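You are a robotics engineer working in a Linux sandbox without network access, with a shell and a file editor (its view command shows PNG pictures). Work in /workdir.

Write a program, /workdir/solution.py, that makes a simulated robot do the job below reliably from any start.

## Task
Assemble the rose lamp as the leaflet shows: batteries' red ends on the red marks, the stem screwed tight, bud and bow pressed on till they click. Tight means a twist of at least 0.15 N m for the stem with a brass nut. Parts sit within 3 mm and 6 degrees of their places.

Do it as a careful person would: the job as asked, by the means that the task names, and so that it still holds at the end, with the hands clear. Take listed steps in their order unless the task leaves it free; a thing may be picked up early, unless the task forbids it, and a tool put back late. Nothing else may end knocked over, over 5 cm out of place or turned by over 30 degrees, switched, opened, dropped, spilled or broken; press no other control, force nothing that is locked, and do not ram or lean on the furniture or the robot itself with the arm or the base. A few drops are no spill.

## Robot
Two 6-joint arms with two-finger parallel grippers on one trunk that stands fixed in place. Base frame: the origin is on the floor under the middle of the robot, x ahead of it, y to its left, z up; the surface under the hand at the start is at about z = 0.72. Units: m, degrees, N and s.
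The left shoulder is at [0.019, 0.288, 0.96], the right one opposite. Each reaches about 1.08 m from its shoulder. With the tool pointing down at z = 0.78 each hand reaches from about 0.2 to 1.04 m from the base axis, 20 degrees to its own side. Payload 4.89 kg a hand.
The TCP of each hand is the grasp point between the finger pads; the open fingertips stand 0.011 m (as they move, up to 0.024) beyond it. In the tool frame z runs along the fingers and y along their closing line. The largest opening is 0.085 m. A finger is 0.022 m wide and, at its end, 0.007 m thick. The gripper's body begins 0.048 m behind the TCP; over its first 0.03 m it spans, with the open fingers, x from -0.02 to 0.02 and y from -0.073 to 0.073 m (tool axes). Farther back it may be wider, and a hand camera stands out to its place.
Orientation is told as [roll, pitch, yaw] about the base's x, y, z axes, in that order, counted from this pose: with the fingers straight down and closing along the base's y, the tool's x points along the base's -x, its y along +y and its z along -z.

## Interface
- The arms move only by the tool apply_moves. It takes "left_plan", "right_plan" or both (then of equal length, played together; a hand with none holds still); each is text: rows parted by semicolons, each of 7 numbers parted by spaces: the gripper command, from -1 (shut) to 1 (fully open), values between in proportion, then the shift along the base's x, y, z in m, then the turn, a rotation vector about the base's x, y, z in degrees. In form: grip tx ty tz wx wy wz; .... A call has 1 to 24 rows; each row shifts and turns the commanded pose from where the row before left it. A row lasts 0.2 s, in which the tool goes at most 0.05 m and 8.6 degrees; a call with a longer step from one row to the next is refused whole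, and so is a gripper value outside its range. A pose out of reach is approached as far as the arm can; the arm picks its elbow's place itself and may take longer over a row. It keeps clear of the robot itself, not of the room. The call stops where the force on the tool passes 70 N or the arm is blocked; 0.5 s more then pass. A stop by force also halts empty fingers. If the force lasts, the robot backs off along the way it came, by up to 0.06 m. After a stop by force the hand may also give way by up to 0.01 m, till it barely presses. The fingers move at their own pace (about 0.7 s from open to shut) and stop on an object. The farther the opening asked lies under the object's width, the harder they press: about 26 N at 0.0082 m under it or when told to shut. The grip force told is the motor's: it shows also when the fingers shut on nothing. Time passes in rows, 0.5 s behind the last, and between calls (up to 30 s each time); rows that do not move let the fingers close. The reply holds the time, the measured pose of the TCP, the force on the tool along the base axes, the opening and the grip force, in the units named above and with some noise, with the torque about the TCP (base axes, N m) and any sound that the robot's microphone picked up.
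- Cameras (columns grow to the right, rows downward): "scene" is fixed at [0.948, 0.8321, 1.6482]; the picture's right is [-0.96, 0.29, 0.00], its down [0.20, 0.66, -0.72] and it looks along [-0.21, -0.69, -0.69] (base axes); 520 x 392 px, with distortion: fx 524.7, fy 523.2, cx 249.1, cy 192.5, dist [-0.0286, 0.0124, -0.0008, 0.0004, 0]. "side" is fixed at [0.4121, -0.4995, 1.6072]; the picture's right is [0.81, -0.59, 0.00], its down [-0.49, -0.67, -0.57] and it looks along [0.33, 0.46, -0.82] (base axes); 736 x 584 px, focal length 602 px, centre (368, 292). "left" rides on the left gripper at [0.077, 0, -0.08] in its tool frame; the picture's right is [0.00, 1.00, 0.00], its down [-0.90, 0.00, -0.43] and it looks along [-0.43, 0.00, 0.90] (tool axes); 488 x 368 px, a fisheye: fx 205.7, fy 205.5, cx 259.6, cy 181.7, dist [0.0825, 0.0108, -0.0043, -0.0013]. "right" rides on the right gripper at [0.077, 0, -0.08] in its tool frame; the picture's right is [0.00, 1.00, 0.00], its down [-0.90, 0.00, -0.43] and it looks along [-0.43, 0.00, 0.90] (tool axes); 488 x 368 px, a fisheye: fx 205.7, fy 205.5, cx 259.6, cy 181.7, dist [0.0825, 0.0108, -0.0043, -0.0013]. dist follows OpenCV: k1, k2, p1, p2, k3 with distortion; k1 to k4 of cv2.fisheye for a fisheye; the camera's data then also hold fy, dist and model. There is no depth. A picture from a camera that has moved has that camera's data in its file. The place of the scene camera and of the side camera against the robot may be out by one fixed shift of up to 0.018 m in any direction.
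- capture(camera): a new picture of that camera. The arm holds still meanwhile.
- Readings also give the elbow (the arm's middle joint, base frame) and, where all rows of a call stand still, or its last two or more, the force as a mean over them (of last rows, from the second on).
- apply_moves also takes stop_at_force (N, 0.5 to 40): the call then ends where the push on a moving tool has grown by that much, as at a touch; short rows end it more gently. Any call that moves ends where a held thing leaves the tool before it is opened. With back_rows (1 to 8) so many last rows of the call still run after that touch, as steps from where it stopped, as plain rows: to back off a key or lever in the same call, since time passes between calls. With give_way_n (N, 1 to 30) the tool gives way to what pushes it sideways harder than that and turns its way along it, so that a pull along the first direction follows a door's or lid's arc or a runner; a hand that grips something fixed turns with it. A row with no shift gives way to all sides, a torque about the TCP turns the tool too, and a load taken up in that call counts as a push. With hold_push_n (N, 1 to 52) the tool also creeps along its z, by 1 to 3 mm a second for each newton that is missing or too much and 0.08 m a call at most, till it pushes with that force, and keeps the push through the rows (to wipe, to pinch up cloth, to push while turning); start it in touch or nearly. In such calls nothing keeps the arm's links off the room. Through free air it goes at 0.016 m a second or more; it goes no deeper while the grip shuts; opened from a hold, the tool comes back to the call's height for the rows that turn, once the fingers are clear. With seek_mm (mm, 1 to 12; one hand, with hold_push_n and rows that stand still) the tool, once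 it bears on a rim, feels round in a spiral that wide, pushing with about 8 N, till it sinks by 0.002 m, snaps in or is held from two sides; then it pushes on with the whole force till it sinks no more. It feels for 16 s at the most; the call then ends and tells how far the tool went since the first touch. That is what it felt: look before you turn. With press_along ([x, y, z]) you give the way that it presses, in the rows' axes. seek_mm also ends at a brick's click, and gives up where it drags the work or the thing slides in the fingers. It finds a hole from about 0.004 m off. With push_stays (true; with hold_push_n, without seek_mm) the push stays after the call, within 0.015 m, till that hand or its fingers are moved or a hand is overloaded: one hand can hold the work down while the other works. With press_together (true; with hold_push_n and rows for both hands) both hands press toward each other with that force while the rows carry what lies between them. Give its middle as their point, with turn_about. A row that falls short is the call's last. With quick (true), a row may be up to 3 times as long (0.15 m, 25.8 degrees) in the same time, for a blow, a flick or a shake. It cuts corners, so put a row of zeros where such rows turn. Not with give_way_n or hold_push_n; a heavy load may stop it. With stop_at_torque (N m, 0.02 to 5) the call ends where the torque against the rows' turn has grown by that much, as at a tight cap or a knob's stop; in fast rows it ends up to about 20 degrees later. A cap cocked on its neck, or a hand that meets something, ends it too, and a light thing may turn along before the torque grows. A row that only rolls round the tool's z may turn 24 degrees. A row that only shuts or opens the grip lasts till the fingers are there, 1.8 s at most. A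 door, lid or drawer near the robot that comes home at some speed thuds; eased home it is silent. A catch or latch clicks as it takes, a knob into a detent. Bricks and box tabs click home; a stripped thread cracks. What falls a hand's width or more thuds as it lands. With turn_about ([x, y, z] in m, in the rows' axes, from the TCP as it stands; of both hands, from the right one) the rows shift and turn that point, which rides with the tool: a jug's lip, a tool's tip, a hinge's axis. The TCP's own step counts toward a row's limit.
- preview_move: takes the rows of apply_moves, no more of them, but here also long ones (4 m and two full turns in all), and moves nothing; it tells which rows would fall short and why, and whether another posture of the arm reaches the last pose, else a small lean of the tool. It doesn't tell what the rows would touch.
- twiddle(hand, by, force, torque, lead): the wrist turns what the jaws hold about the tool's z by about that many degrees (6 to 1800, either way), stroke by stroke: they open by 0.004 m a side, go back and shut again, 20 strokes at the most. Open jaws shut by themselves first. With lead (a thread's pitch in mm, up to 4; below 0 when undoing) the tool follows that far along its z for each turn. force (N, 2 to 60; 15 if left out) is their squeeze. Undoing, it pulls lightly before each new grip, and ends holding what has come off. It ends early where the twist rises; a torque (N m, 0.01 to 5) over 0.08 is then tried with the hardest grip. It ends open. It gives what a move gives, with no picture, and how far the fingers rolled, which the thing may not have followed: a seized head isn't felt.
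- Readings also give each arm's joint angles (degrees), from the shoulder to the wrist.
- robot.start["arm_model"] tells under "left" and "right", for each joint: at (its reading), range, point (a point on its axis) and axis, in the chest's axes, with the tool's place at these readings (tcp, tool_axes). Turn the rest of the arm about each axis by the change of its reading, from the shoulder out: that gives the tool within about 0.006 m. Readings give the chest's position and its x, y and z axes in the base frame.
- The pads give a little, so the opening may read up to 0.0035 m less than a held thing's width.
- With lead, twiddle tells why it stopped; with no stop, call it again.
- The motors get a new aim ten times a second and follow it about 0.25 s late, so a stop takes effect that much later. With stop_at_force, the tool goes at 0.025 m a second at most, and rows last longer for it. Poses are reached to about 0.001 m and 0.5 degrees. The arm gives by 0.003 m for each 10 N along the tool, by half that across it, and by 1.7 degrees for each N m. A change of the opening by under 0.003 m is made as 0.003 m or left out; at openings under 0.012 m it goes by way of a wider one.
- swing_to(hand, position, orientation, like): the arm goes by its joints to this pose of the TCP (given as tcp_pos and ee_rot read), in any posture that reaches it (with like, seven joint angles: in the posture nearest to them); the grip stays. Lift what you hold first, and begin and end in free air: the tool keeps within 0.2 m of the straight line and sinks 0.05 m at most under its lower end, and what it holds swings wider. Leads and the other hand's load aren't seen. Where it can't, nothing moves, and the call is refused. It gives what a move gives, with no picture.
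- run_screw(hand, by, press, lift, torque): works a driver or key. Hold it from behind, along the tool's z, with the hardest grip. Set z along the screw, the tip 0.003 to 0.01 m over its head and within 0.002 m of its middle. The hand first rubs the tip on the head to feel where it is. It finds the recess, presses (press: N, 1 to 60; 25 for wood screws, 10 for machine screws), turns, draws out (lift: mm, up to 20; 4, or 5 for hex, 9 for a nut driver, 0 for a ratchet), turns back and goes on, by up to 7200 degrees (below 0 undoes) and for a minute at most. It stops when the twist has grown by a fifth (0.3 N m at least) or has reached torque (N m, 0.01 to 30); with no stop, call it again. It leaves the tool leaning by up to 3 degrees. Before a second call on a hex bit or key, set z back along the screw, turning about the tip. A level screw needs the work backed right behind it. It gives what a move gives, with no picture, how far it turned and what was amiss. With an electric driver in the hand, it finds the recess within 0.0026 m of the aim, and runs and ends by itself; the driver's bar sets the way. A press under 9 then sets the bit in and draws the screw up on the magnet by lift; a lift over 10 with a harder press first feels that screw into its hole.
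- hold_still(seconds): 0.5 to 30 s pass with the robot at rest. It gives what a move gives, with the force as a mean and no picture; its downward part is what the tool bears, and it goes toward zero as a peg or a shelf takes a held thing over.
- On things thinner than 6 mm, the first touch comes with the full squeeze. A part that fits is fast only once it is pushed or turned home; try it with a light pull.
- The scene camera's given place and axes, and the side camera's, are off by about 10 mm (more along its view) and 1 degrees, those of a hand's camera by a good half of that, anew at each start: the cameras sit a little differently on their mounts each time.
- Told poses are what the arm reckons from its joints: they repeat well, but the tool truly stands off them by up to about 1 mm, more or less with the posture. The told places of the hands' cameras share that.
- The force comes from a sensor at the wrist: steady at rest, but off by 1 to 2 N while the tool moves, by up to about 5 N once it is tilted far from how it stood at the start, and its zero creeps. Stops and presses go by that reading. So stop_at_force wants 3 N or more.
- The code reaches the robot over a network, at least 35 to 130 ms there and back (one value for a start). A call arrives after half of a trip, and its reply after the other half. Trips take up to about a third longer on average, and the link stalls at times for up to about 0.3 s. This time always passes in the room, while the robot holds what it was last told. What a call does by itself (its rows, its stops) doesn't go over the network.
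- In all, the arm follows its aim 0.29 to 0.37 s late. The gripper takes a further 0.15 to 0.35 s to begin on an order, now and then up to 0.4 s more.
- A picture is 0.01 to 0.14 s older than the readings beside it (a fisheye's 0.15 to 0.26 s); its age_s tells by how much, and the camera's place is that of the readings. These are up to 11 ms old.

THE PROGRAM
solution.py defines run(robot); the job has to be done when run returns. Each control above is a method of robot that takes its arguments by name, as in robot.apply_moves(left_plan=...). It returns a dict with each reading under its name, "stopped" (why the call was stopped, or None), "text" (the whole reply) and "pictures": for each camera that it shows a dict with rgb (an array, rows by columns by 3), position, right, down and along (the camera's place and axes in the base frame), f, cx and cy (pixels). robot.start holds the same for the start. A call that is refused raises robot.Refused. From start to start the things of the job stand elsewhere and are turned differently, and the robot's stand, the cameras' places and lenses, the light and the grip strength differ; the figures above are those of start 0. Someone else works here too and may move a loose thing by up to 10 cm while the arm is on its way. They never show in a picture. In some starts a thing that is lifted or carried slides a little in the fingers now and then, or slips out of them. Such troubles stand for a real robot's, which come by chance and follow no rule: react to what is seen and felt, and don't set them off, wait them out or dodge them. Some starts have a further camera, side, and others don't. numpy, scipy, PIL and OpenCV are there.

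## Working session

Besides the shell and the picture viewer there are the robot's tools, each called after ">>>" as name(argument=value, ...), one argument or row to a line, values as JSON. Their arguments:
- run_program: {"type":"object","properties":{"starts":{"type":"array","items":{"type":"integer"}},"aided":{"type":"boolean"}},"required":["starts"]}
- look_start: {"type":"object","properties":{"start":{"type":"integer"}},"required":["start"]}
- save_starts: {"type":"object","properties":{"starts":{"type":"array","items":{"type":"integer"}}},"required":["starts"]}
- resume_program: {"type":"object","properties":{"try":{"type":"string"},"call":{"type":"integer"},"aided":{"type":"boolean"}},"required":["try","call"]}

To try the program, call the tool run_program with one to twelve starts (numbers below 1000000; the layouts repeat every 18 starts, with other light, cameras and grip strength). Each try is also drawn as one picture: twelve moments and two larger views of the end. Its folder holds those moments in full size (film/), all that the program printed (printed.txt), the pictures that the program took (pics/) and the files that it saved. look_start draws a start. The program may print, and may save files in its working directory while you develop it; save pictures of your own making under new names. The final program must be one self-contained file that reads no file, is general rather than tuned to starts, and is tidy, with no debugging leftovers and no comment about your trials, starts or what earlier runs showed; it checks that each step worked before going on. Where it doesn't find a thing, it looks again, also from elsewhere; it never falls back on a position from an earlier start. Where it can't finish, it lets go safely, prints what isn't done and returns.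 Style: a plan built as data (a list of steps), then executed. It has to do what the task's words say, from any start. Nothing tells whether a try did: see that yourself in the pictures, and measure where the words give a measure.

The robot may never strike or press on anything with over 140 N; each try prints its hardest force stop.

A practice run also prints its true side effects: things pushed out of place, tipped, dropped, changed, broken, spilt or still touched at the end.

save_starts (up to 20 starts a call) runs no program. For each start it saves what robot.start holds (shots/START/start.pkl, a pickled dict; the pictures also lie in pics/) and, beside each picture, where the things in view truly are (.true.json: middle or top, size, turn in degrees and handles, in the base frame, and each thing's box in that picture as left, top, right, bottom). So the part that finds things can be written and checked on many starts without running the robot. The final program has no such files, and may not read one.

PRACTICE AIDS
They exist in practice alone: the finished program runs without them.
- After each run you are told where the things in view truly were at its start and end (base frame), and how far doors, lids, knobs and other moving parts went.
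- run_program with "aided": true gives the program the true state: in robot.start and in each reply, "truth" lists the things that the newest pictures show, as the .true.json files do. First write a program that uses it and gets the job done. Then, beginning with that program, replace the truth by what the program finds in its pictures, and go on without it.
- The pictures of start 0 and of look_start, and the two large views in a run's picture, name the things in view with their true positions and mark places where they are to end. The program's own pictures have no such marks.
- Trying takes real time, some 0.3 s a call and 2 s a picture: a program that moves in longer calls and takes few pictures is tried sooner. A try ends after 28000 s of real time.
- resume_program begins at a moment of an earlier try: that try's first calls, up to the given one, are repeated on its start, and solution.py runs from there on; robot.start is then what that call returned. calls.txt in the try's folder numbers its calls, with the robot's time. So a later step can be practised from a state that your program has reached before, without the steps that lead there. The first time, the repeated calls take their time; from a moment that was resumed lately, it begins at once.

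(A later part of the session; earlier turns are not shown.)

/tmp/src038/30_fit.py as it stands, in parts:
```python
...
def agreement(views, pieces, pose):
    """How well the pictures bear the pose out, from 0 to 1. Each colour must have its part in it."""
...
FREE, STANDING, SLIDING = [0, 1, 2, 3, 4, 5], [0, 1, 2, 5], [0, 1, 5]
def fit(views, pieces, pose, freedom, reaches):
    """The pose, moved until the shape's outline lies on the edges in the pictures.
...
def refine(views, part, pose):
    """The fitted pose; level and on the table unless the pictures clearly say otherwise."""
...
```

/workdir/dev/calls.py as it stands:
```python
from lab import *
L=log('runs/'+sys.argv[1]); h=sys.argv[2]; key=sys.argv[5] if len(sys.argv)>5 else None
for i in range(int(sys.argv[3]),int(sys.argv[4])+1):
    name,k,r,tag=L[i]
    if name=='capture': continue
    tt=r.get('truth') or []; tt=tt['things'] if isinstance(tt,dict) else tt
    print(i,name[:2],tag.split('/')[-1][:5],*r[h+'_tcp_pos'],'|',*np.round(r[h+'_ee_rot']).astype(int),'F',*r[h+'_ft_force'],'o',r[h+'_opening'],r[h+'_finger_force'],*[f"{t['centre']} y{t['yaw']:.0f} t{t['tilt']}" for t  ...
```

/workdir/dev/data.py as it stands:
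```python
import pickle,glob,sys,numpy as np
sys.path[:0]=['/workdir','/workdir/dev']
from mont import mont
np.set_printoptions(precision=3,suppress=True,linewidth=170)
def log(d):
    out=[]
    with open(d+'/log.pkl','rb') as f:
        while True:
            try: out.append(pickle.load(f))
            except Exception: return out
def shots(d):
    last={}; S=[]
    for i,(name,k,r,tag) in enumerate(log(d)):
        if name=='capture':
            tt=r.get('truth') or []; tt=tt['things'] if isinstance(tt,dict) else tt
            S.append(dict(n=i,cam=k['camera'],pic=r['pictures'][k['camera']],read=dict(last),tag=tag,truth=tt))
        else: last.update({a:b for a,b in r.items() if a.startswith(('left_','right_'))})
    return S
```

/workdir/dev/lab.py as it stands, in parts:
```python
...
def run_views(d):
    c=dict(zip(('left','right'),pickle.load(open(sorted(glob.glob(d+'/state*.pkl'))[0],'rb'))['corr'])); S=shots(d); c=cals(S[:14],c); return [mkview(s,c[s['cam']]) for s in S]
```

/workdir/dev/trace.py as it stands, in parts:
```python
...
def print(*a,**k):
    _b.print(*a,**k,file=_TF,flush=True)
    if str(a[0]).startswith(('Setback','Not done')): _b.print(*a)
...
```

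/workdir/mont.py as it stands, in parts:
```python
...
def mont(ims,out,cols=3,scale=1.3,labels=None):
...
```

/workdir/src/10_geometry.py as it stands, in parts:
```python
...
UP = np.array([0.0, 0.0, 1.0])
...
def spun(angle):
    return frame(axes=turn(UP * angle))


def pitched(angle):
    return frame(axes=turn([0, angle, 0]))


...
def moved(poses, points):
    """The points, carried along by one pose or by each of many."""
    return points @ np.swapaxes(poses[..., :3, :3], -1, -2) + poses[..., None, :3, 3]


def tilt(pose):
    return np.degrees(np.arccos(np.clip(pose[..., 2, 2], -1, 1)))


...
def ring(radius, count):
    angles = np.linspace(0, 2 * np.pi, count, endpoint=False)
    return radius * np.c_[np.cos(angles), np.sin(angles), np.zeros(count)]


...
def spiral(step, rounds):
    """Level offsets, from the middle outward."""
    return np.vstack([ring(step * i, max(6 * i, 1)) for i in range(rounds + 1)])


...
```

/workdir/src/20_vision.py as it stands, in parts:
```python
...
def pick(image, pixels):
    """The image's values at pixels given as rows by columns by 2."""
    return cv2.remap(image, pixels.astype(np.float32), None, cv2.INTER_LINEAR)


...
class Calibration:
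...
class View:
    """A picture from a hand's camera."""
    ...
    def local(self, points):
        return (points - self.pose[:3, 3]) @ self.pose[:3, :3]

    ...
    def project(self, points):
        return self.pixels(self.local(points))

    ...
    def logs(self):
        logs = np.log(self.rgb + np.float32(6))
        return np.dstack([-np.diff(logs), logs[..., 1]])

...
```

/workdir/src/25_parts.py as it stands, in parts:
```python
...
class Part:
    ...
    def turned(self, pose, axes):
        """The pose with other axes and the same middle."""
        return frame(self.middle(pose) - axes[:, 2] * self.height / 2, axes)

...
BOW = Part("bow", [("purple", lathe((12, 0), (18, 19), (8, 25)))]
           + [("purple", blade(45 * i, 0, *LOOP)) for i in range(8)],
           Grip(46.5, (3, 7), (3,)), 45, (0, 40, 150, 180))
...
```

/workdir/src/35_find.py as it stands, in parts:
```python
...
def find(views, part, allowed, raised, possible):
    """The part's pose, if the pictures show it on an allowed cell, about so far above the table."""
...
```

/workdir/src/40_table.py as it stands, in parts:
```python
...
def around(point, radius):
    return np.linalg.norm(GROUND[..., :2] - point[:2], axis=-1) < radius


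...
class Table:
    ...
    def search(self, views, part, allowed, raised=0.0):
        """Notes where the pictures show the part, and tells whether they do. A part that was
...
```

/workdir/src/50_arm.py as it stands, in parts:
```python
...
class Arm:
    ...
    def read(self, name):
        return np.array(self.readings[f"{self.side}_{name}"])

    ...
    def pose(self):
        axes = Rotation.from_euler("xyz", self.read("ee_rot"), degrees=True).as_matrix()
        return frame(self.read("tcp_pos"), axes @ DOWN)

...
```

>>> run_program(
  starts=[9,17,2,12],
  aided=true,
)

```text
start 9: the simulator could not run this start; take another

start 17: the program ran to its end; ended at 1865 s after 967 calls; force stops 0; side effects: none; picture: runs/041_start17/film.png
truly, at the start (base frame, m): round lamp base middle [0.759, -0.156, 0.745], turned -97.0 degrees; white battery with a red end middle [0.573, -0.394, 0.727], turned -125.0 degrees; white battery with a red end middle [0.609, -0.004, 0.727], turned -88.0 degrees; moss green cover middle [0.795, -0.3, 0.729], turned -90.0 degrees; sleeve with two leaves middle [0.653, 0.069, 0.737], turned -178.0 degrees; pale green calyx middle [0.83, -0.024, 0.728], turned -172.0 degrees; wide red petal cup middle [0.837, 0.264, 0.737], turned -135.0 degrees; narrow pink petal cup middle [0.63, 0.167, 0.739], turned -7.0 degrees; clear dome middle [0.671, -0.352, 0.813], turned -96.0 degrees; stem with a brass nut middle [0.793, 0.064, 0.739], turned 90.0 degrees; cream light bud middle [0.719, 0.136, 0.739], turned -25.0 degrees; purple rosette bow middle [0.573, -0.209, 0.732], turned 176.0 degrees; gold grooved post middle [0.735, 0.255, 0.812], turned -180.0 degrees; yellow posy middle [0.68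, 0.255, 0.754], turned -90.0 degrees; white name card middle [0.62, 0.295, 0.745], turned -90.0 degrees; gold grooved post middle [0.735, 0.335, 0.812], turned -180.0 degrees
truly, at the end (base frame, m): 
Setback at 'drop leaf sleeve': the leaf sleeve slipped out of the fingers.
Setback at 'drop leaf sleeve': something is in the way of the leaf sleeve.
Setback at 'drop leaf sleeve': something is in the way of the leaf sleeve.
Setback at 'drop leaf sleeve': something is in the way of the leaf sleeve.
Not done drop leaf sleeve
Setback at 'drop calyx': the calyx slipped out of the fingers.
Setback at 'drop calyx': the calyx was not found.
Setback at 'drop calyx': the calyx was not found.
Setback at 'drop calyx': the calyx was not found.
Setback at 'drop calyx': the calyx was not found.
Not done drop calyx

start 2: the program ran to its end; ended at 1859 s after 964 calls; force stops 0; side effects: rl leaves on the floor; picture: runs/041_start2/film.png
truly, at the start (base frame, m): round lamp base middle [0.818, -0.086, 0.745], turned -92.0 degrees; white battery with a red end middle [0.751, -0.229, 0.727], turned 37.0 degrees; white battery with a red end middle [0.628, 0.011, 0.727], turned -11.0 degrees; moss green cover middle [0.861, -0.225, 0.729], turned 90.0 degrees; sleeve with two leaves middle [0.797, 0.04, 0.747], turned 160.0 degrees; pale green calyx middle [0.628, -0.048, 0.728], turned 7.0 degrees; wide red petal cup middle [0.739, 0.145, 0.747], turned -42.0 degrees; narrow pink petal cup middle [0.896, 0.141, 0.739], turned -63.0 degrees; clear dome middle [0.709, -0.353, 0.813], turned 159.0 degrees; stem with a brass nut middle [0.84, 0.244, 0.729], turned -100.0 degrees; cream light bud middle [0.669, 0.09, 0.729], turned -161.0 degrees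; purple rosette bow middle [0.902, -0.354, 0.732], turned -80.0 degrees; gold grooved post middle [0.785, 0.305, 0.812], turned -180.0 degrees; yellow posy middle [0.73, 0.305, 0.754], turned -90.0 degrees; white name card middle [0.67, 0.345, 0.745], turned -90.0 degrees; gold grooved post middle [0.785, 0.385, 0.812], turned -180.0 degrees
truly, at the end (base frame, m): round lamp base middle [0.818, -0.086, 0.745], turned -92.0 degrees; white battery with a red end middle [0.751, -0.229, 0.727], turned 37.0 degrees; white battery with a red end middle [0.628, 0.011, 0.727], turned -11.0 degrees; moss green cover middle [0.861, -0.225, 0.729], turned 90.0 degrees; sleeve with two leaves middle [-0.197, -0.188, 0.01], turned 31.0 degrees; pale green calyx middle [0.733, -0.165, 0.728], turned 177.0 degrees; wide red petal cup middle [0.661, 0.165, 0.737], turned -43.0 degrees; narrow pink petal cup middle [0.72, -0.105, 0.739], turned 8.0 degrees; clear dome middle [0.709, -0.353, 0.813], turned 159.0 degrees; stem with a brass nut middle [0.84, 0.244, 0.729], turned -100.0 degrees; cream light bud middle [0.669, 0.09, 0.729], turned -161.0 degrees; purple rosette bow middle [0.891, -0.333, 0.732], turned -123.0 degrees; folded teal t-shirt middle [0.75, -0.572, 0.751], turned -89.0 degrees; folded teal t-shirt middle [0.754, -0.579, 0.73], turned -91.0 degrees; rose lamp leaflet middle [1.034, -0.01, 0.853], turned -90.0 degrees; pink flower crown middle [0.67, 0.55, 0.751], turned -90.0 degrees
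Setback at 'drop leaf sleeve': the leaf sleeve was not found.
Setback at 'drop leaf sleeve': the leaf sleeve was not found.
Setback at 'drop leaf sleeve': the leaf sleeve was not found.
Setback at 'drop leaf sleeve': the leaf sleeve was not found.
Not done drop leaf sleeve

start 12: the program ran to its end; ended at 1446 s after 762 calls; force stops 0; side effects: rl calyx on the floor; rl bow on the floor; picture: runs/041_start12/film.png
truly, at the start (base frame, m): round lamp base middle [0.8, -0.19, 0.745], turned -90.0 degrees; white battery with a red end middle [0.644, -0.151, 0.727], turned 98.0 degrees; white battery with a red end middle [0.674, -0.438, 0.727], turned 117.0 degrees; moss green cover middle [0.862, -0.328, 0.729], turned 2.0 degrees; sleeve with two leaves middle [0.925, 0.166, 0.737], turned 62.0 degrees; pale green calyx middle [0.656, 0.121, 0.728], turned -102.0 degrees; wide red petal cup middle [0.756, 0.061, 0.747], turned -91.0 degrees; narrow pink petal cup middle [0.664, -0.003, 0.739], turned -60.0 degrees; clear dome middle [0.774, -0.466, 0.813], turned 169.0 degrees; stem with a brass nut middle [0.737, -0.033, 0.742], turned -76.0 degrees; cream light bud middle [0.867, -0.1, 0.729], turned 72.0 degrees; purple rosette bow middle [0.746, -0.318, 0.732], turned -66.0 degrees; white name card middle [0.67, 0.245, 0.745], turned -90.0 degrees; gold grooved post middle [0.785, 0.205, 0.812], turned -180.0 degrees; yellow posy middle [0.73, 0.205, 0.754], turned -90.0 degrees; gold grooved post middle [0.785, 0.285, 0.812], turned -180.0 degrees
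truly, at the end (base frame, m): round lamp base middle [0.8, -0.19, 0.745], turned -90.0 degrees; white battery with a red end middle [0.644, -0.151, 0.727], turned 98.0 degrees; white battery with a red end middle [0.674, -0.438, 0.727], turned 117.0 degrees; moss green cover middle [0.862, -0.328, 0.729], turned 2.0 degrees; sleeve with two leaves middle [0.988, 0.144, 0.734], turned 104.0 degrees; pale green calyx middle [0.802, -0.355, 0.008], turned -130.0 degrees; wide red petal cup middle [0.666, -0.329, 0.737], turned -41.0 degrees; narrow pink petal cup middle [0.723, -0.123, 0.739], turned -52.0 degrees; clear dome middle [0.774, -0.466, 0.813], turned 169.0 degrees; stem with a brass nut middle [0.737, -0.033, 0.742], turned -76.0 degrees; cream light bud middle [0.867, -0.1, 0.729], turned 72.0 degrees; purple rosette bow middle [0.286, 0.086, 0.012], turned 161.0 degrees; gold grooved post middle [0.785, 0.205, 0.812], turned -180.0 degrees; yellow posy middle [0.73, 0.205, 0.754], turned -90.0 degrees; pink flower crown middle [0.67, 0.45, 0.751], turned -90.0 degrees; white name card middle [0.67, 0.245, 0.745], turned -90.0 degrees
Setback at 'drop leaf sleeve': the leaf sleeve has moved.
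Setback at 'drop leaf sleeve': no hand can get at the leaf sleeve.
Setback at 'drop leaf sleeve': no hand can get at the leaf sleeve.
Setback at 'drop leaf sleeve': no hand can get at the leaf sleeve.
Not done drop leaf sleeve
Setback at 'drop calyx': the calyx was not found.
Setback at 'drop calyx': the calyx was not found.
Setback at 'drop calyx': the calyx was not found.
Setback at 'drop calyx': the calyx was not found.
Not done drop calyx
Setback at 'drop bow': the bow was not found.
Setback at 'drop bow': the bow was not found.
Setback at 'drop bow': the bow was not found.
Setback at 'drop bow': the bow was not found.
Not done drop bow
```

```bash
cd /workdir; for s in 17 2 12; do echo "#### $s"; grep -A1 "DROPPED" runs/041_start$s/trace.txt | grep -v "^--" | head -0; grep "DROPPED\|locate\|grasp\|Setback\|>>" runs/041_start$s/trace.txt | sed 's/true tilt/tt/; s/  */ /g; s/Setback at .drop//' | cut -c1-120 | awk '/DROPPED/{p=5} p>0{print; p--}'; done
```

```text
#### 17
DROPPED from 0.16
 107 locate leaf sleeve [ 0.6309 -0.2645 0.737 ] tilt 0 | err [-0.1 -0.5 0. ] tt 0
 107 grasp right relay lean 0 tilt 50 open 0.030 roll -17 cost 0.60
 >> 124 244.5 ['heard: thud', 'stopped in row 24 (right hand): the held thing left the tool; the commanded pose is now t
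 leaf sleeve': the leaf sleeve slipped out of the fingers.
DROPPED from 0.08
 236 locate calyx [ 0.7203 -0.0762 0.7276] tilt 180 | err [ 2.3 -1.2 -0.4] tt 180
 236 grasp left relay lean 180 tilt 20 open 0.062 roll 29 cost 0.01
 274 locate calyx [ 0.7055 -0.0898 0.7276] tilt 180 | err [ 1.5 -0.8 -0.4] tt 180
 274 grasp left relay lean 80 tilt 45 open 0.062 roll -9 cost 0.20
DROPPED from 0.15
 calyx': the calyx was not found.
 calyx': the calyx was not found.
 calyx': the calyx was not found.
 calyx': the calyx was not found.
DROPPED from 0.07
 596 locate red cup [0.5994 0.0612 0.7388] tilt 39 | err [ 0.4 -0.8 -0.2] tt 40
 596 grasp right relay lean 0 tilt 20 open 0.070 roll 9 cost 0.00
 631 locate red cup [ 0.6899 -0.09 0.7373] tilt 0 | err [-0.1 -0. 0.3] tt 0
 631 grasp right direct tilt 0 open 0.070 roll -5 cost 0.00
DROPPED from 0.08
 654 locate red cup [ 0.7237 -0.2043 0.7373] tilt 0 | err [-0.3 -0.3 0.3] tt 0
 654 grasp right direct tilt 0 open 0.070 roll -13 cost 0.00
 687 locate pink cup [0.63 0.1673 0.7392] tilt 0 | err [0. 0.3 0.2] tt 0
 687 grasp right direct tilt 0 open 0.051 roll 6 cost 0.00
DROPPED from 0.15
 713 locate pink cup [ 0.7055 -0.0571 0.7354] tilt 82 | err [-0.5 -0.1 0.4] tt 80
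 713 grasp right relay lean 0 tilt 32 open 0.051 roll -2 cost 0.00
 746 locate pink cup [ 0.6751 -0.0738 0.7392] tilt 0 | err [0.1 0.2 0.2] tt 0
 746 grasp right direct tilt 0 open 0.051 roll 3 cost 0.00
DROPPED from 0.14
 773 locate pink cup [0.6309 0.05 0.7361] tilt 63 | err [-0.1 -0. 0.1] tt 60
 773 grasp left relay lean 0 tilt 43 open 0.051 roll 13 cost 0.09
 809 locate pink cup [ 0.6842 -0.0847 0.7392] tilt 0 | err [0.2 0.3 0.2] tt 0
 809 grasp right direct tilt 0 open 0.051 roll -34 cost 0.01
DROPPED from 0.07
 874 locate bow [ 0.7056 -0.2594 0.7325] tilt 0 | err [132.6 -50.4 -0.5] tt 0
 874 grasp right direct tilt 20 open 0.062 roll 129 cost 0.35
DROPPED from 0.08
 908 locate bow [ 0.6717 -0.0538 0.7343] tilt 9 | err [-0.3 0.2 0.3] tt 171
 908 grasp right relay lean 0 tilt 9 open 0.062 roll 3 cost 0.00
 942 locate bow [0.6066 0.1472 0.7325] tilt 0 | err [-65.4 -52.8 -68.5] tt 170
 942 grasp right direct tilt 0 open 0.062 roll -8 cost 0.02
#### 2
DROPPED from 0.15
 leaf sleeve': the leaf sleeve was not found.
 leaf sleeve': the leaf sleeve was not found.
 leaf sleeve': the leaf sleeve was not found.
 leaf sleeve': the leaf sleeve was not found.
DROPPED from 0.09
 355 locate calyx [ 0.7431 -0.2623 0.7291] tilt 16 | err [ 1.1 -2.3 -0.9] tt 15
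 355 grasp left relay lean 0 tilt 26 open 0.062 roll 35 cost 0.61
 393 locate calyx [ 0.7344 -0.165 0.7275] tilt 0 | err [ 2.4 -1. -0.5] tt 0
 393 grasp left direct tilt 0 open 0.062 roll -14 cost 0.00
DROPPED from 0.15
 430 locate calyx [ 0.6603 -0.2785 0.7275] tilt 0 | err [ 0.3 -2.5 -0.5] tt 0
 430 grasp right direct tilt 20 open 0.062 roll 88 cost 0.67
 462 locate red cup [0.7391 0.1452 0.7466] tilt 0 | err [ 0.1 0.2 -0.4] tt 0
 462 grasp right relay lean 0 tilt 0 open 0.070 roll 1 cost 0.00
DROPPED from 0.13
 534 locate red cup [0.6623 0.1656 0.7386] tilt 38 | err [ 0.3 -0.4 -0.4] tt 40
 534 grasp right relay lean 0 tilt 18 open 0.070 roll -52 cost 0.03
 571 locate red cup [0.6598 0.1644 0.7373] tilt 0 | err [ 0.8 -0.6 0.3] tt 0
 571 grasp right direct tilt 0 open 0.070 roll -15 cost 0.00
DROPPED from 0.08
 598 locate red cup [0.6442 0.1582 0.7373] tilt 0 | err [0.2 0.2 0.3] tt 0
 598 grasp right direct tilt 0 open 0.070 roll -27 cost 0.01
 634 locate pink cup [0.8953 0.1409 0.7392] tilt 0 | err [-0.7 -0.1 0.2] tt 0
 634 grasp left relay lean 0 tilt 10 open 0.051 roll 0 cost 0.00
DROPPED from 0.1
 704 locate pink cup [ 0.667 -0.2096 0.7362] tilt 60 | err [-0. -0.6 0.2] tt 60
 704 grasp left relay lean 0 tilt 41 open 0.051 roll 34 cost 0.01
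 742 locate pink cup [ 0.7256 -0.0325 0.7392] tilt 0 | err [-0.4 -0.5 0.2] tt 0
 742 grasp right direct tilt 0 open 0.051 roll 24 cost 0.01
DROPPED from 0.11
 775 locate pink cup [ 0.7887 -0.2142 0.7353] tilt 79 | err [-0.3 -0.2 -1.7] tt 79
 775 grasp right relay lean 0 tilt 24 open 0.051 roll -88 cost 0.27
 808 locate pink cup [ 0.6735 -0.2271 0.7392] tilt 0 | err [ 0.5 -0.1 0.2] tt 0
 808 grasp right direct tilt 0 open 0.051 roll 27 cost 0.61
DROPPED from 0.14
 873 locate bow [ 0.7519 -0.4437 0.7325] tilt 0 | err [-0.1 -0.7 0.5] tt 0
 873 grasp right direct tilt 20 open 0.062 roll -118 cost 0.33
 >> 888 1718.2 ['right hand out of reach, approached as far as the arm can: row 3 (row 3: joint 3 at its end (1 is at th
DROPPED from 0.12
 906 locate bow [ 0.8639 -0.2693 0.7371] tilt 0 | err [-0.1 0.7 1.1] tt 0
 906 grasp right relay lean 0 tilt 0 open 0.062 roll 73 cost 0.05
 941 locate bow [ 0.8918 -0.3329 0.7325] tilt 0 | err [-0.2 0.1 0.5] tt 0
 941 grasp right direct tilt 0 open 0.062 roll 26 cost 0.01
#### 12
DROPPED from 0.13
 calyx': the calyx was not found.
 calyx': the calyx was not found.
 calyx': the calyx was not found.
 calyx': the calyx was not found.
DROPPED from 0.14
 421 locate red cup [ 0.7214 -0.2566 0.7373] tilt 0 | err [-0.6 -0.6 0.3] tt 0
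 421 grasp right direct tilt 0 open 0.070 roll 3 cost 0.47
 >> 435 845.8 ['heard: thud']
DROPPED from 0.08
 445 locate red cup [ 0.7011 -0.3603 0.7373] tilt 0 | err [ 0.1 -0.3 0.3] tt 0
 445 grasp right direct tilt 10 open 0.070 roll -3 cost 0.20
 477 locate pink cup [ 0.6634 -0.0031 0.7392] tilt 0 | err [-0.6 -0.1 0.2] tt 0
 477 grasp right direct tilt 0 open 0.051 roll 2 cost 0.00
DROPPED from 0.13
 501 locate pink cup [ 0.6696 -0.0403 0.7392] tilt 0 | err [-0.4 -0.3 0.2] tt 0
 501 grasp right direct tilt 0 open 0.051 roll -3 cost 0.00
DROPPED from 0.09
 525 locate pink cup [ 0.733 -0.1207 0.7392] tilt 0 | err [-0. -0.7 0.2] tt 0
 525 grasp right direct tilt 0 open 0.051 roll 47 cost 0.02
 558 locate bow [ 0.7458 -0.3183 0.7325] tilt 0 | err [-0.2 -0.3 0.5] tt 0
 558 grasp right direct tilt 0 open 0.062 roll 1 cost 0.20
DROPPED from 0.14
 bow': the bow was not found.
 bow': the bow was not found.
 bow': the bow was not found.
 bow': the bow was not found.
```

```bash
cd /workdir && W=150 ./tl 041_start17 "DROPPED" "Not done" | head -24; W=150 ./tl 041_start12 "find the" "Not done" | head -14; cat dev/t_bud.py | head -20; ./py - <<'E'
from lab import *
def crop(v,pt,r=0.045,size=240):
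    c=v.project(pt); k=size/2/(r*v.focal[0]/np.linalg.norm(v.local(pt)))
    return cv2.warpAffine(v.rgb,np.array([[k,0,size/2-k*c[0]],[0,k,size/2-k*c[1]]]),(size,size),flags=cv2.INTER_CUBIC)
import re
ims=[]
for d,ns in (('runs/041_start17',(908,874,'sleeve')),('runs/041_start12',('sleeve',))):
    A=run_views(d); tr=open(d+'/trace.txt').read()
    for n in ns:
        if n=='sleeve': n=int(re.findall(r'(\d+) locate leaf',tr)[-2])
        pt=np.array(re.search(r' %d locate [a-z ]*\[([^\]]*)\]'%n,tr).group(1).split(),float)
        ims+=[crop(v,pt) for v in [v for v in A if v.s['n']<=n][-3:]]
mont(ims,'v/a.png',6,1)
E
```

```text
DROPPED from 0.16
 107 locate leaf sleeve [ 0.6309 -0.2645 0.737 ] tilt 0 | err [-0.1 -0.5 0. ] 0
 107 grasp right relay lean 0 tilt 50 open 0.030 roll -17 cost 0.60
 120 took 0.0105 seen-hold [ 2.9 -0.7 3.4]
Setback at 'drop leaf sleeve': the leaf sleeve slipped out of the fingers.
 143 locate leaf sleeve [ 0.6408 -0.2611 0.7308] tilt 81 | err [-0.2 -0.1 0.8] 80
 143 grasp right relay lean 81 tilt 42 open 0.030 roll -9 cost 0.60
 151 feel True [0.1 0.9 7.5] [ 0.2 1.6 -0.3]
Setback at 'drop leaf sleeve': something is in the way of the leaf sleeve.
 162 locate leaf sleeve [ 0.6384 -0.263 0.7308] tilt 81 | err [-0.6 -0. 0.8] 80
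 162 grasp right relay lean 81 tilt 42 open 0.030 roll -18 cost 0.60
 168 feel True [0.5 0.6 9.7] [0. 0.6 0.3]
Setback at 'drop leaf sleeve': something is in the way of the leaf sleeve.
 178 locate leaf sleeve [ 0.638 -0.2636 0.7308] tilt 81 | err [0. 0.4 0.8] 80
 178 grasp right relay lean 81 tilt 28 open 0.022 roll -28 cost 3.11
 186 feel True [-0.5 0.4 17.6] [1. 0.2 1.2]
Setback at 'drop leaf sleeve': something is in the way of the leaf sleeve.
Not done drop leaf sleeve
DROPPED from 0.08
 236 locate calyx [ 0.7203 -0.0762 0.7276] tilt 180 | err [ 2.3 -1.2 -0.4] 180
 236 grasp left relay lean 180 tilt 20 open 0.062 roll 29 cost 0.01
 251 took 0.0459 seen-hold [-0.7 0.4 0.3]
 259 feel False [0.5 0. 0.3] [ 0.2 0. -0.5]
 260 feel True [ 0.6 0.1 10. ] [-0.2 -1.1 -0.8]
from lab import *
B=pickle.load(open('dev/budset.pkl','rb'))
def V(o):
    v=View(*o[4:]); v.o=o; return v
def crop(v,im,c,size=130,r=None):
    p=v.project(np.array(c)); r=r or 0.032/np.linalg.norm(v.pose[:3,3]-c)*205; k=size/2/r
    return cv2.warpAffine(im,np.array([[k,0,size/2-k*p[0]],[0,k,size/2-k*p[1]]]),(size,size),flags=cv2.INTER_LINEAR)
def grey(a): return np.dstack([np.uint8(np.clip(a,0,1)*255)]*3)
if __name__=='__main__':
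    sel=[o for o in B if o[3]['tilt']<45 and 'locate' in o[2]][::4]+[o for o in B if o[3]['tilt']<45 and 'locate' not in o[2]][::2]+[o for o in B if o[0].endswith('start4') and o[1] in range(880,915) and 'take' in o[2]]
    ims=[]
    for o in sel:
        v=V(o); c=o[3]['centre']
        im=crop(v,v.rgb,c); cv2.putText(im,f"{o[0][14:]}:{o[1]}",(2,12),0,0.4,(255,255,0),1)
        ims+=[im,crop(v,grey(0.5-v.tones[...,0]*3),c),crop(v,grey(0.5-v.tones[...,1]*3),c),crop(v,grey(v.like('cream or glare')),c)]
    mont(ims,'v/a.png',12,1)
```

View /workdir/v/a.png

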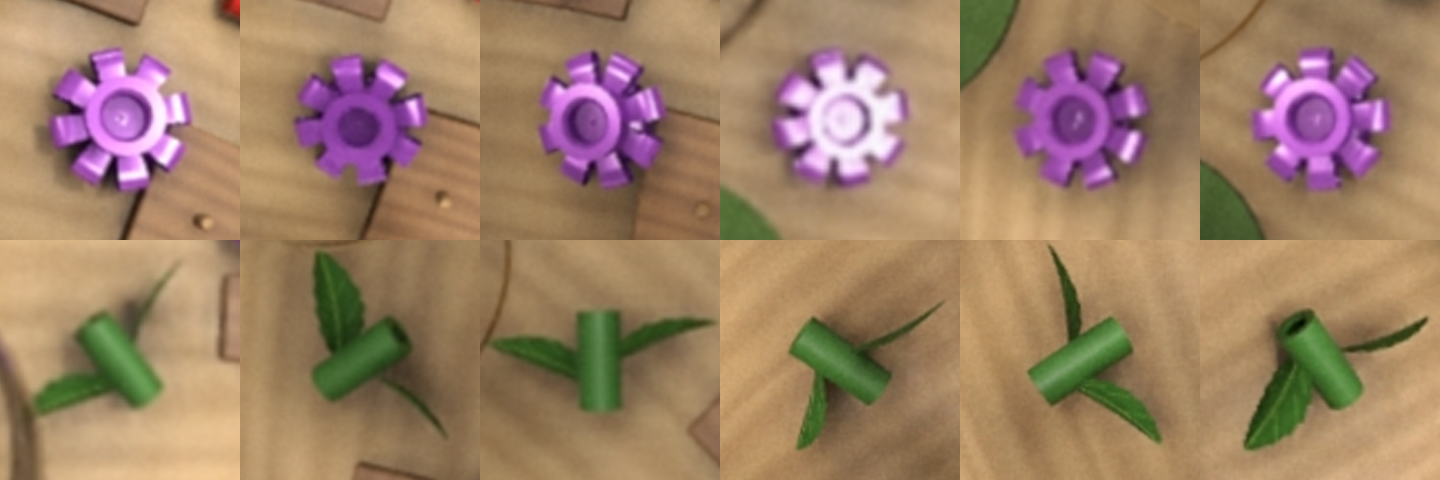

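```bash
cd /workdir && head -12 runs/041_start12/trace.txt | cut -c1-170; ./py dev/calls.py 041_start12 left 58 84 sleeve | cut -c1-190
```

```text
    59 survey missing []
    59 == t 94.3 real 102 cpu 22
    72 locate leaf sleeve [0.925  0.1657 0.737 ] tilt 0 | err [-0.  -0.3  0. ] true tilt 0
    72 grasp left relay lean 0 tilt 10 open 0.030 roll -67 cost 0.04
Setback at 'drop leaf sleeve': the leaf sleeve has moved.
    100 locate leaf sleeve [0.9878 0.1437 0.7338] tilt 113 | err [-0.2 -0.3 -0.2] true tilt 114
Setback at 'drop leaf sleeve': no hand can get at the leaf sleeve.
    109 locate leaf sleeve [0.9878 0.1436 0.7338] tilt 113 | err [-0.2 -0.4 -0.2] true tilt 114
Setback at 'drop leaf sleeve': no hand can get at the leaf sleeve.
    118 locate leaf sleeve [0.9877 0.1435 0.7338] tilt 113 | err [-0.3 -0.5 -0.2] true tilt 114
Setback at 'drop leaf sleeve': no hand can get at the leaf sleeve.
    118 == t 220.9 real 181 cpu 29
58 ho surve 0.4209 0.5003 1.0011 | 0 0 0 F 0.0 0.1 -0.3 o 0.0853 0.0 [0.925, 0.166, 0.737] y62 t0
60 ap locat 0.421 0.5002 1.0012 | 0 0 0 F 0.0 0.0 0.0 o 0.0853 0.1 [0.925, 0.166, 0.737] y62 t0
61 ap locat 0.421 0.5002 1.0011 | 0 0 0 F 0.0 0.0 0.0 o 0.0853 0.0 [0.925, 0.166, 0.737] y62 t0
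62 ap locat 0.925 0.1872 0.8897 | 0 0 75 F -0.3 0.1 -0.3 o 0.0853 0.0 [0.925, 0.166, 0.737] y62 t0
63 ap locat 0.9249 0.1873 0.8289 | 0 0 75 F -0.5 0.5 0.6 o 0.0853 0.0 [0.925, 0.166, 0.737] y62 t0
64 ho locat 0.925 0.1872 0.8291 | 0 0 75 F -0.6 0.9 1.0 o 0.0853 0.0 [0.925, 0.166, 0.737] y62 t0
66 ap locat 0.9006 0.2502 0.8285 | 0 0 60 F 0.2 0.3 0.2 o 0.0853 0.0 [0.925, 0.166, 0.737] y62 t0
67 ho locat 0.9006 0.25 0.8285 | 0 0 60 F 0.1 -0.3 0.2 o 0.0853 0.0 [0.925, 0.166, 0.737] y62 t0
69 ap locat 0.9137 0.1537 0.8436 | 0 0 -91 F -0.3 0.8 0.1 o 0.0853 0.0 [0.925, 0.166, 0.737] y62 t0
70 ap locat 0.9146 0.1446 0.8283 | 0 0 -105 F -0.3 0.2 0.5 o 0.0853 0.1 [0.925, 0.166, 0.737] y62 t0
71 ho locat 0.9145 0.1446 0.8282 | 0 0 -105 F -0.5 0.3 0.2 o 0.0853 0.0 [0.925, 0.166, 0.737] y62 t0
73 ap take 0.9145 0.1446 0.8282 | 0 0 -105 F -0.5 0.0 0.4 o 0.0305 0.0 [0.925, 0.166, 0.737] y62 t0
74 ap take 0.9277 0.1713 0.8068 | -3 8 42 F -0.4 -0.2 0.5 o 0.0305 0.1 [0.988, 0.144, 0.734] y104 t114
75 ap take 0.9297 0.1746 0.8031 | 0 10 62 F -0.6 -0.5 0.8 o 0.0305 0.1 [0.988, 0.144, 0.734] y104 t114
76 ap take 0.93 0.1753 0.8022 | 0 10 62 F -0.4 -1.0 1.0 o 0.0305 0.1 [0.988, 0.144, 0.734] y104 t114
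77 ap take 0.93 0.1753 0.8022 | 0 10 62 F -0.5 -0.4 0.7 o 0.0305 0.1 [0.988, 0.144, 0.734] y104 t114
78 ap take 0.93 0.1753 0.8023 | 0 10 63 F -0.2 -0.4 0.7 o 0.0305 0.1 [0.988, 0.144, 0.734] y104 t114
79 ho take 0.93 0.1753 0.8022 | 0 10 63 F -0.6 -0.1 0.8 o 0.0305 0.2 [0.988, 0.144, 0.734] y104 t114
81 ap locat 0.9235 0.1886 0.8288 | 0 0 75 F -0.5 0.6 0.1 o 0.0305 0.0 [0.988, 0.144, 0.734] y104 t114
82 ho locat 0.9235 0.1887 0.8286 | 0 0 75 F -0.5 0.5 0.1 o 0.0305 0.0 [0.988, 0.144, 0.734] y104 t114
84 ap locat 0.9013 0.2508 0.8282 | 0 0 60 F -0.4 0.4 0.1 o 0.0305 0.2 [0.988, 0.144, 0.734] y104 t114
```

```bash
cd /workdir && cat > dev/t_bow.py <<'E'
from lab import *
import re
def crop(v,pt,r=0.035,size=120):
    c=v.project(pt); k=size/2/(r*v.focal[0]/np.linalg.norm(v.local(pt)))
    return cv2.warpAffine(v.rgb,np.array([[k,0,size/2-k*c[0]],[0,k,size/2-k*c[1]]]),(size,size),flags=cv2.INTER_CUBIC)
def bows():
    if os.path.exists('/tmp/bows.pkl'): return pickle.load(open('/tmp/bows.pkl','rb'))
    out=[]
    for d in sorted(glob.glob('runs/039_*')+glob.glob('runs/04[01]_*')):
        if not os.path.exists(d+'/state0.pkl') or not os.path.exists(d+'/trace.txt'): continue
        M=re.findall(r'(\d+) locate bow \[([^\]]*)\]',open(d+'/trace.txt').read())
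        if not M: continue
        A=run_views(d)
        for n,pt in M:
            out.append((d,int(n),np.array(pt.split(),float),[(v.picture,v.tool,v.opening,v.calibration.mount,v.calibration.wood) for v in A if v.s['n']<=int(n)][-3:]))
    pickle.dump(out,open('/tmp/bows.pkl','wb')); return out
if __name__=='__main__':
  ims=[]
  for d,n,pt,V in bows():
    V=[View(*v[:3],Calibration(*v[3:])) for v in V]; pose=find(V,BOW,around(pt,0.02),0,lambda p:True)
    top=moved(pose,UP*BOW.height*(tilt(pose)<90))[0]; res=[]
    for v in V:
        b=pick(v.logs[...,2].copy(),v.project(top+spiral(0.001,5)[:,None]+ring(0.0105,32)))
        res.append(abs(b-np.roll(b,2,1)).mean(1).min())
    flips=[refine(V,BOW,fit(V,BOW.pieces,BOW.turned(pose,(pose@pitched(180)@spun(a))[:3,:3]),FREE,(6,4))) for a in (0,)]
    print(d[5:],n,'tilt %.0f'%tilt(pose),np.round(res,3),'a %.2f'%agreement(V,BOW.pieces,pose),['%.0f %.2f'%(tilt(f),agreement(V,BOW.pieces,f)) for f in flips]); ims+=[crop(v,pt) for v in V]
  mont(ims,'v/a.png',12,1)
E
./py dev/t_bow.py
```

```text
039_start10 995 tilt 0 [0.206 0.254 0.204] a 0.82 ['180 0.58']
039_start14 1107 tilt 0 [0.215 0.193 0.18 ] a 0.80 ['180 0.63']
039_start15 872 tilt 0 [0.341 0.251 0.193] a 0.82 ['180 0.62']
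039_start3 1029 tilt 0 [0.199 0.249 0.181] a 0.75 ['178 0.63']
039_start4 1065 tilt 0 [0.281 0.268 0.169] a 0.67 ['179 0.47']
039_start7 1034 tilt 0 [0.211 0.284 0.199] a 0.77 ['178 0.69']
040_start1 951 tilt 0 [0.251 0.222 0.234] a 0.80 ['179 0.57']
040_start11 1128 tilt 0 [0.188 0.228 0.167] a 0.80 ['179 0.57']
040_start12 968 tilt 0 [0.299 0.241 0.201] a 0.81 ['179 0.64']
040_start13 1075 tilt 0 [0.222 0.188 0.222] a 0.77 ['179 0.62']
040_start17 807 tilt 0 [0.246 0.247 0.197] a 0.72 ['178 0.60']
040_start2 921 tilt 0 [0.225 0.199 0.204] a 0.79 ['179 0.61']
040_start5 930 tilt 0 [0.258 0.265 0.203] a 0.78 ['179 0.62']
040_start6 890 tilt 0 [0.257 0.219 0.201] a 0.78 ['179 0.56']
040_start9 945 tilt 0 [0.296 0.263 0.263] a 0.78 ['178 0.62']
041_start12 558 tilt 0 [0.247 0.236 0.227] a 0.78 ['178 0.64']
041_start17 842 tilt 0 [0.228 0.241 0.224] a 0.72 ['177 0.58']
041_start17 874 tilt 0 [0.014 0.021 0.057] a 0.77 ['179 0.74']
041_start17 908 tilt 9 [0.061 0.025 0.074] a 0.75 ['171 0.60']
041_start17 942 tilt 0 [0.034 0.025 0.032] a 0.71 ['179 0.62']
041_start2 841 tilt 0 [0.234 0.18  0.194] a 0.79 ['179 0.62']
041_start2 873 tilt 0 [0.185 0.206 0.159] a 0.69 ['178 0.57']
041_start2 906 tilt 0 [0.203 0.184 0.201] a 0.76 ['180 0.69']
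041_start2 941 tilt 0 [0.199 0.204 0.219] a 0.76 ['178 0.57']
041_start9 558 tilt 0 [0.249 0.231 0.28 ] a 0.80 ['179 0.66']
041_start9 650 tilt 0 [0.028 0.031 0.154] a 0.75 ['179 0.68']
```

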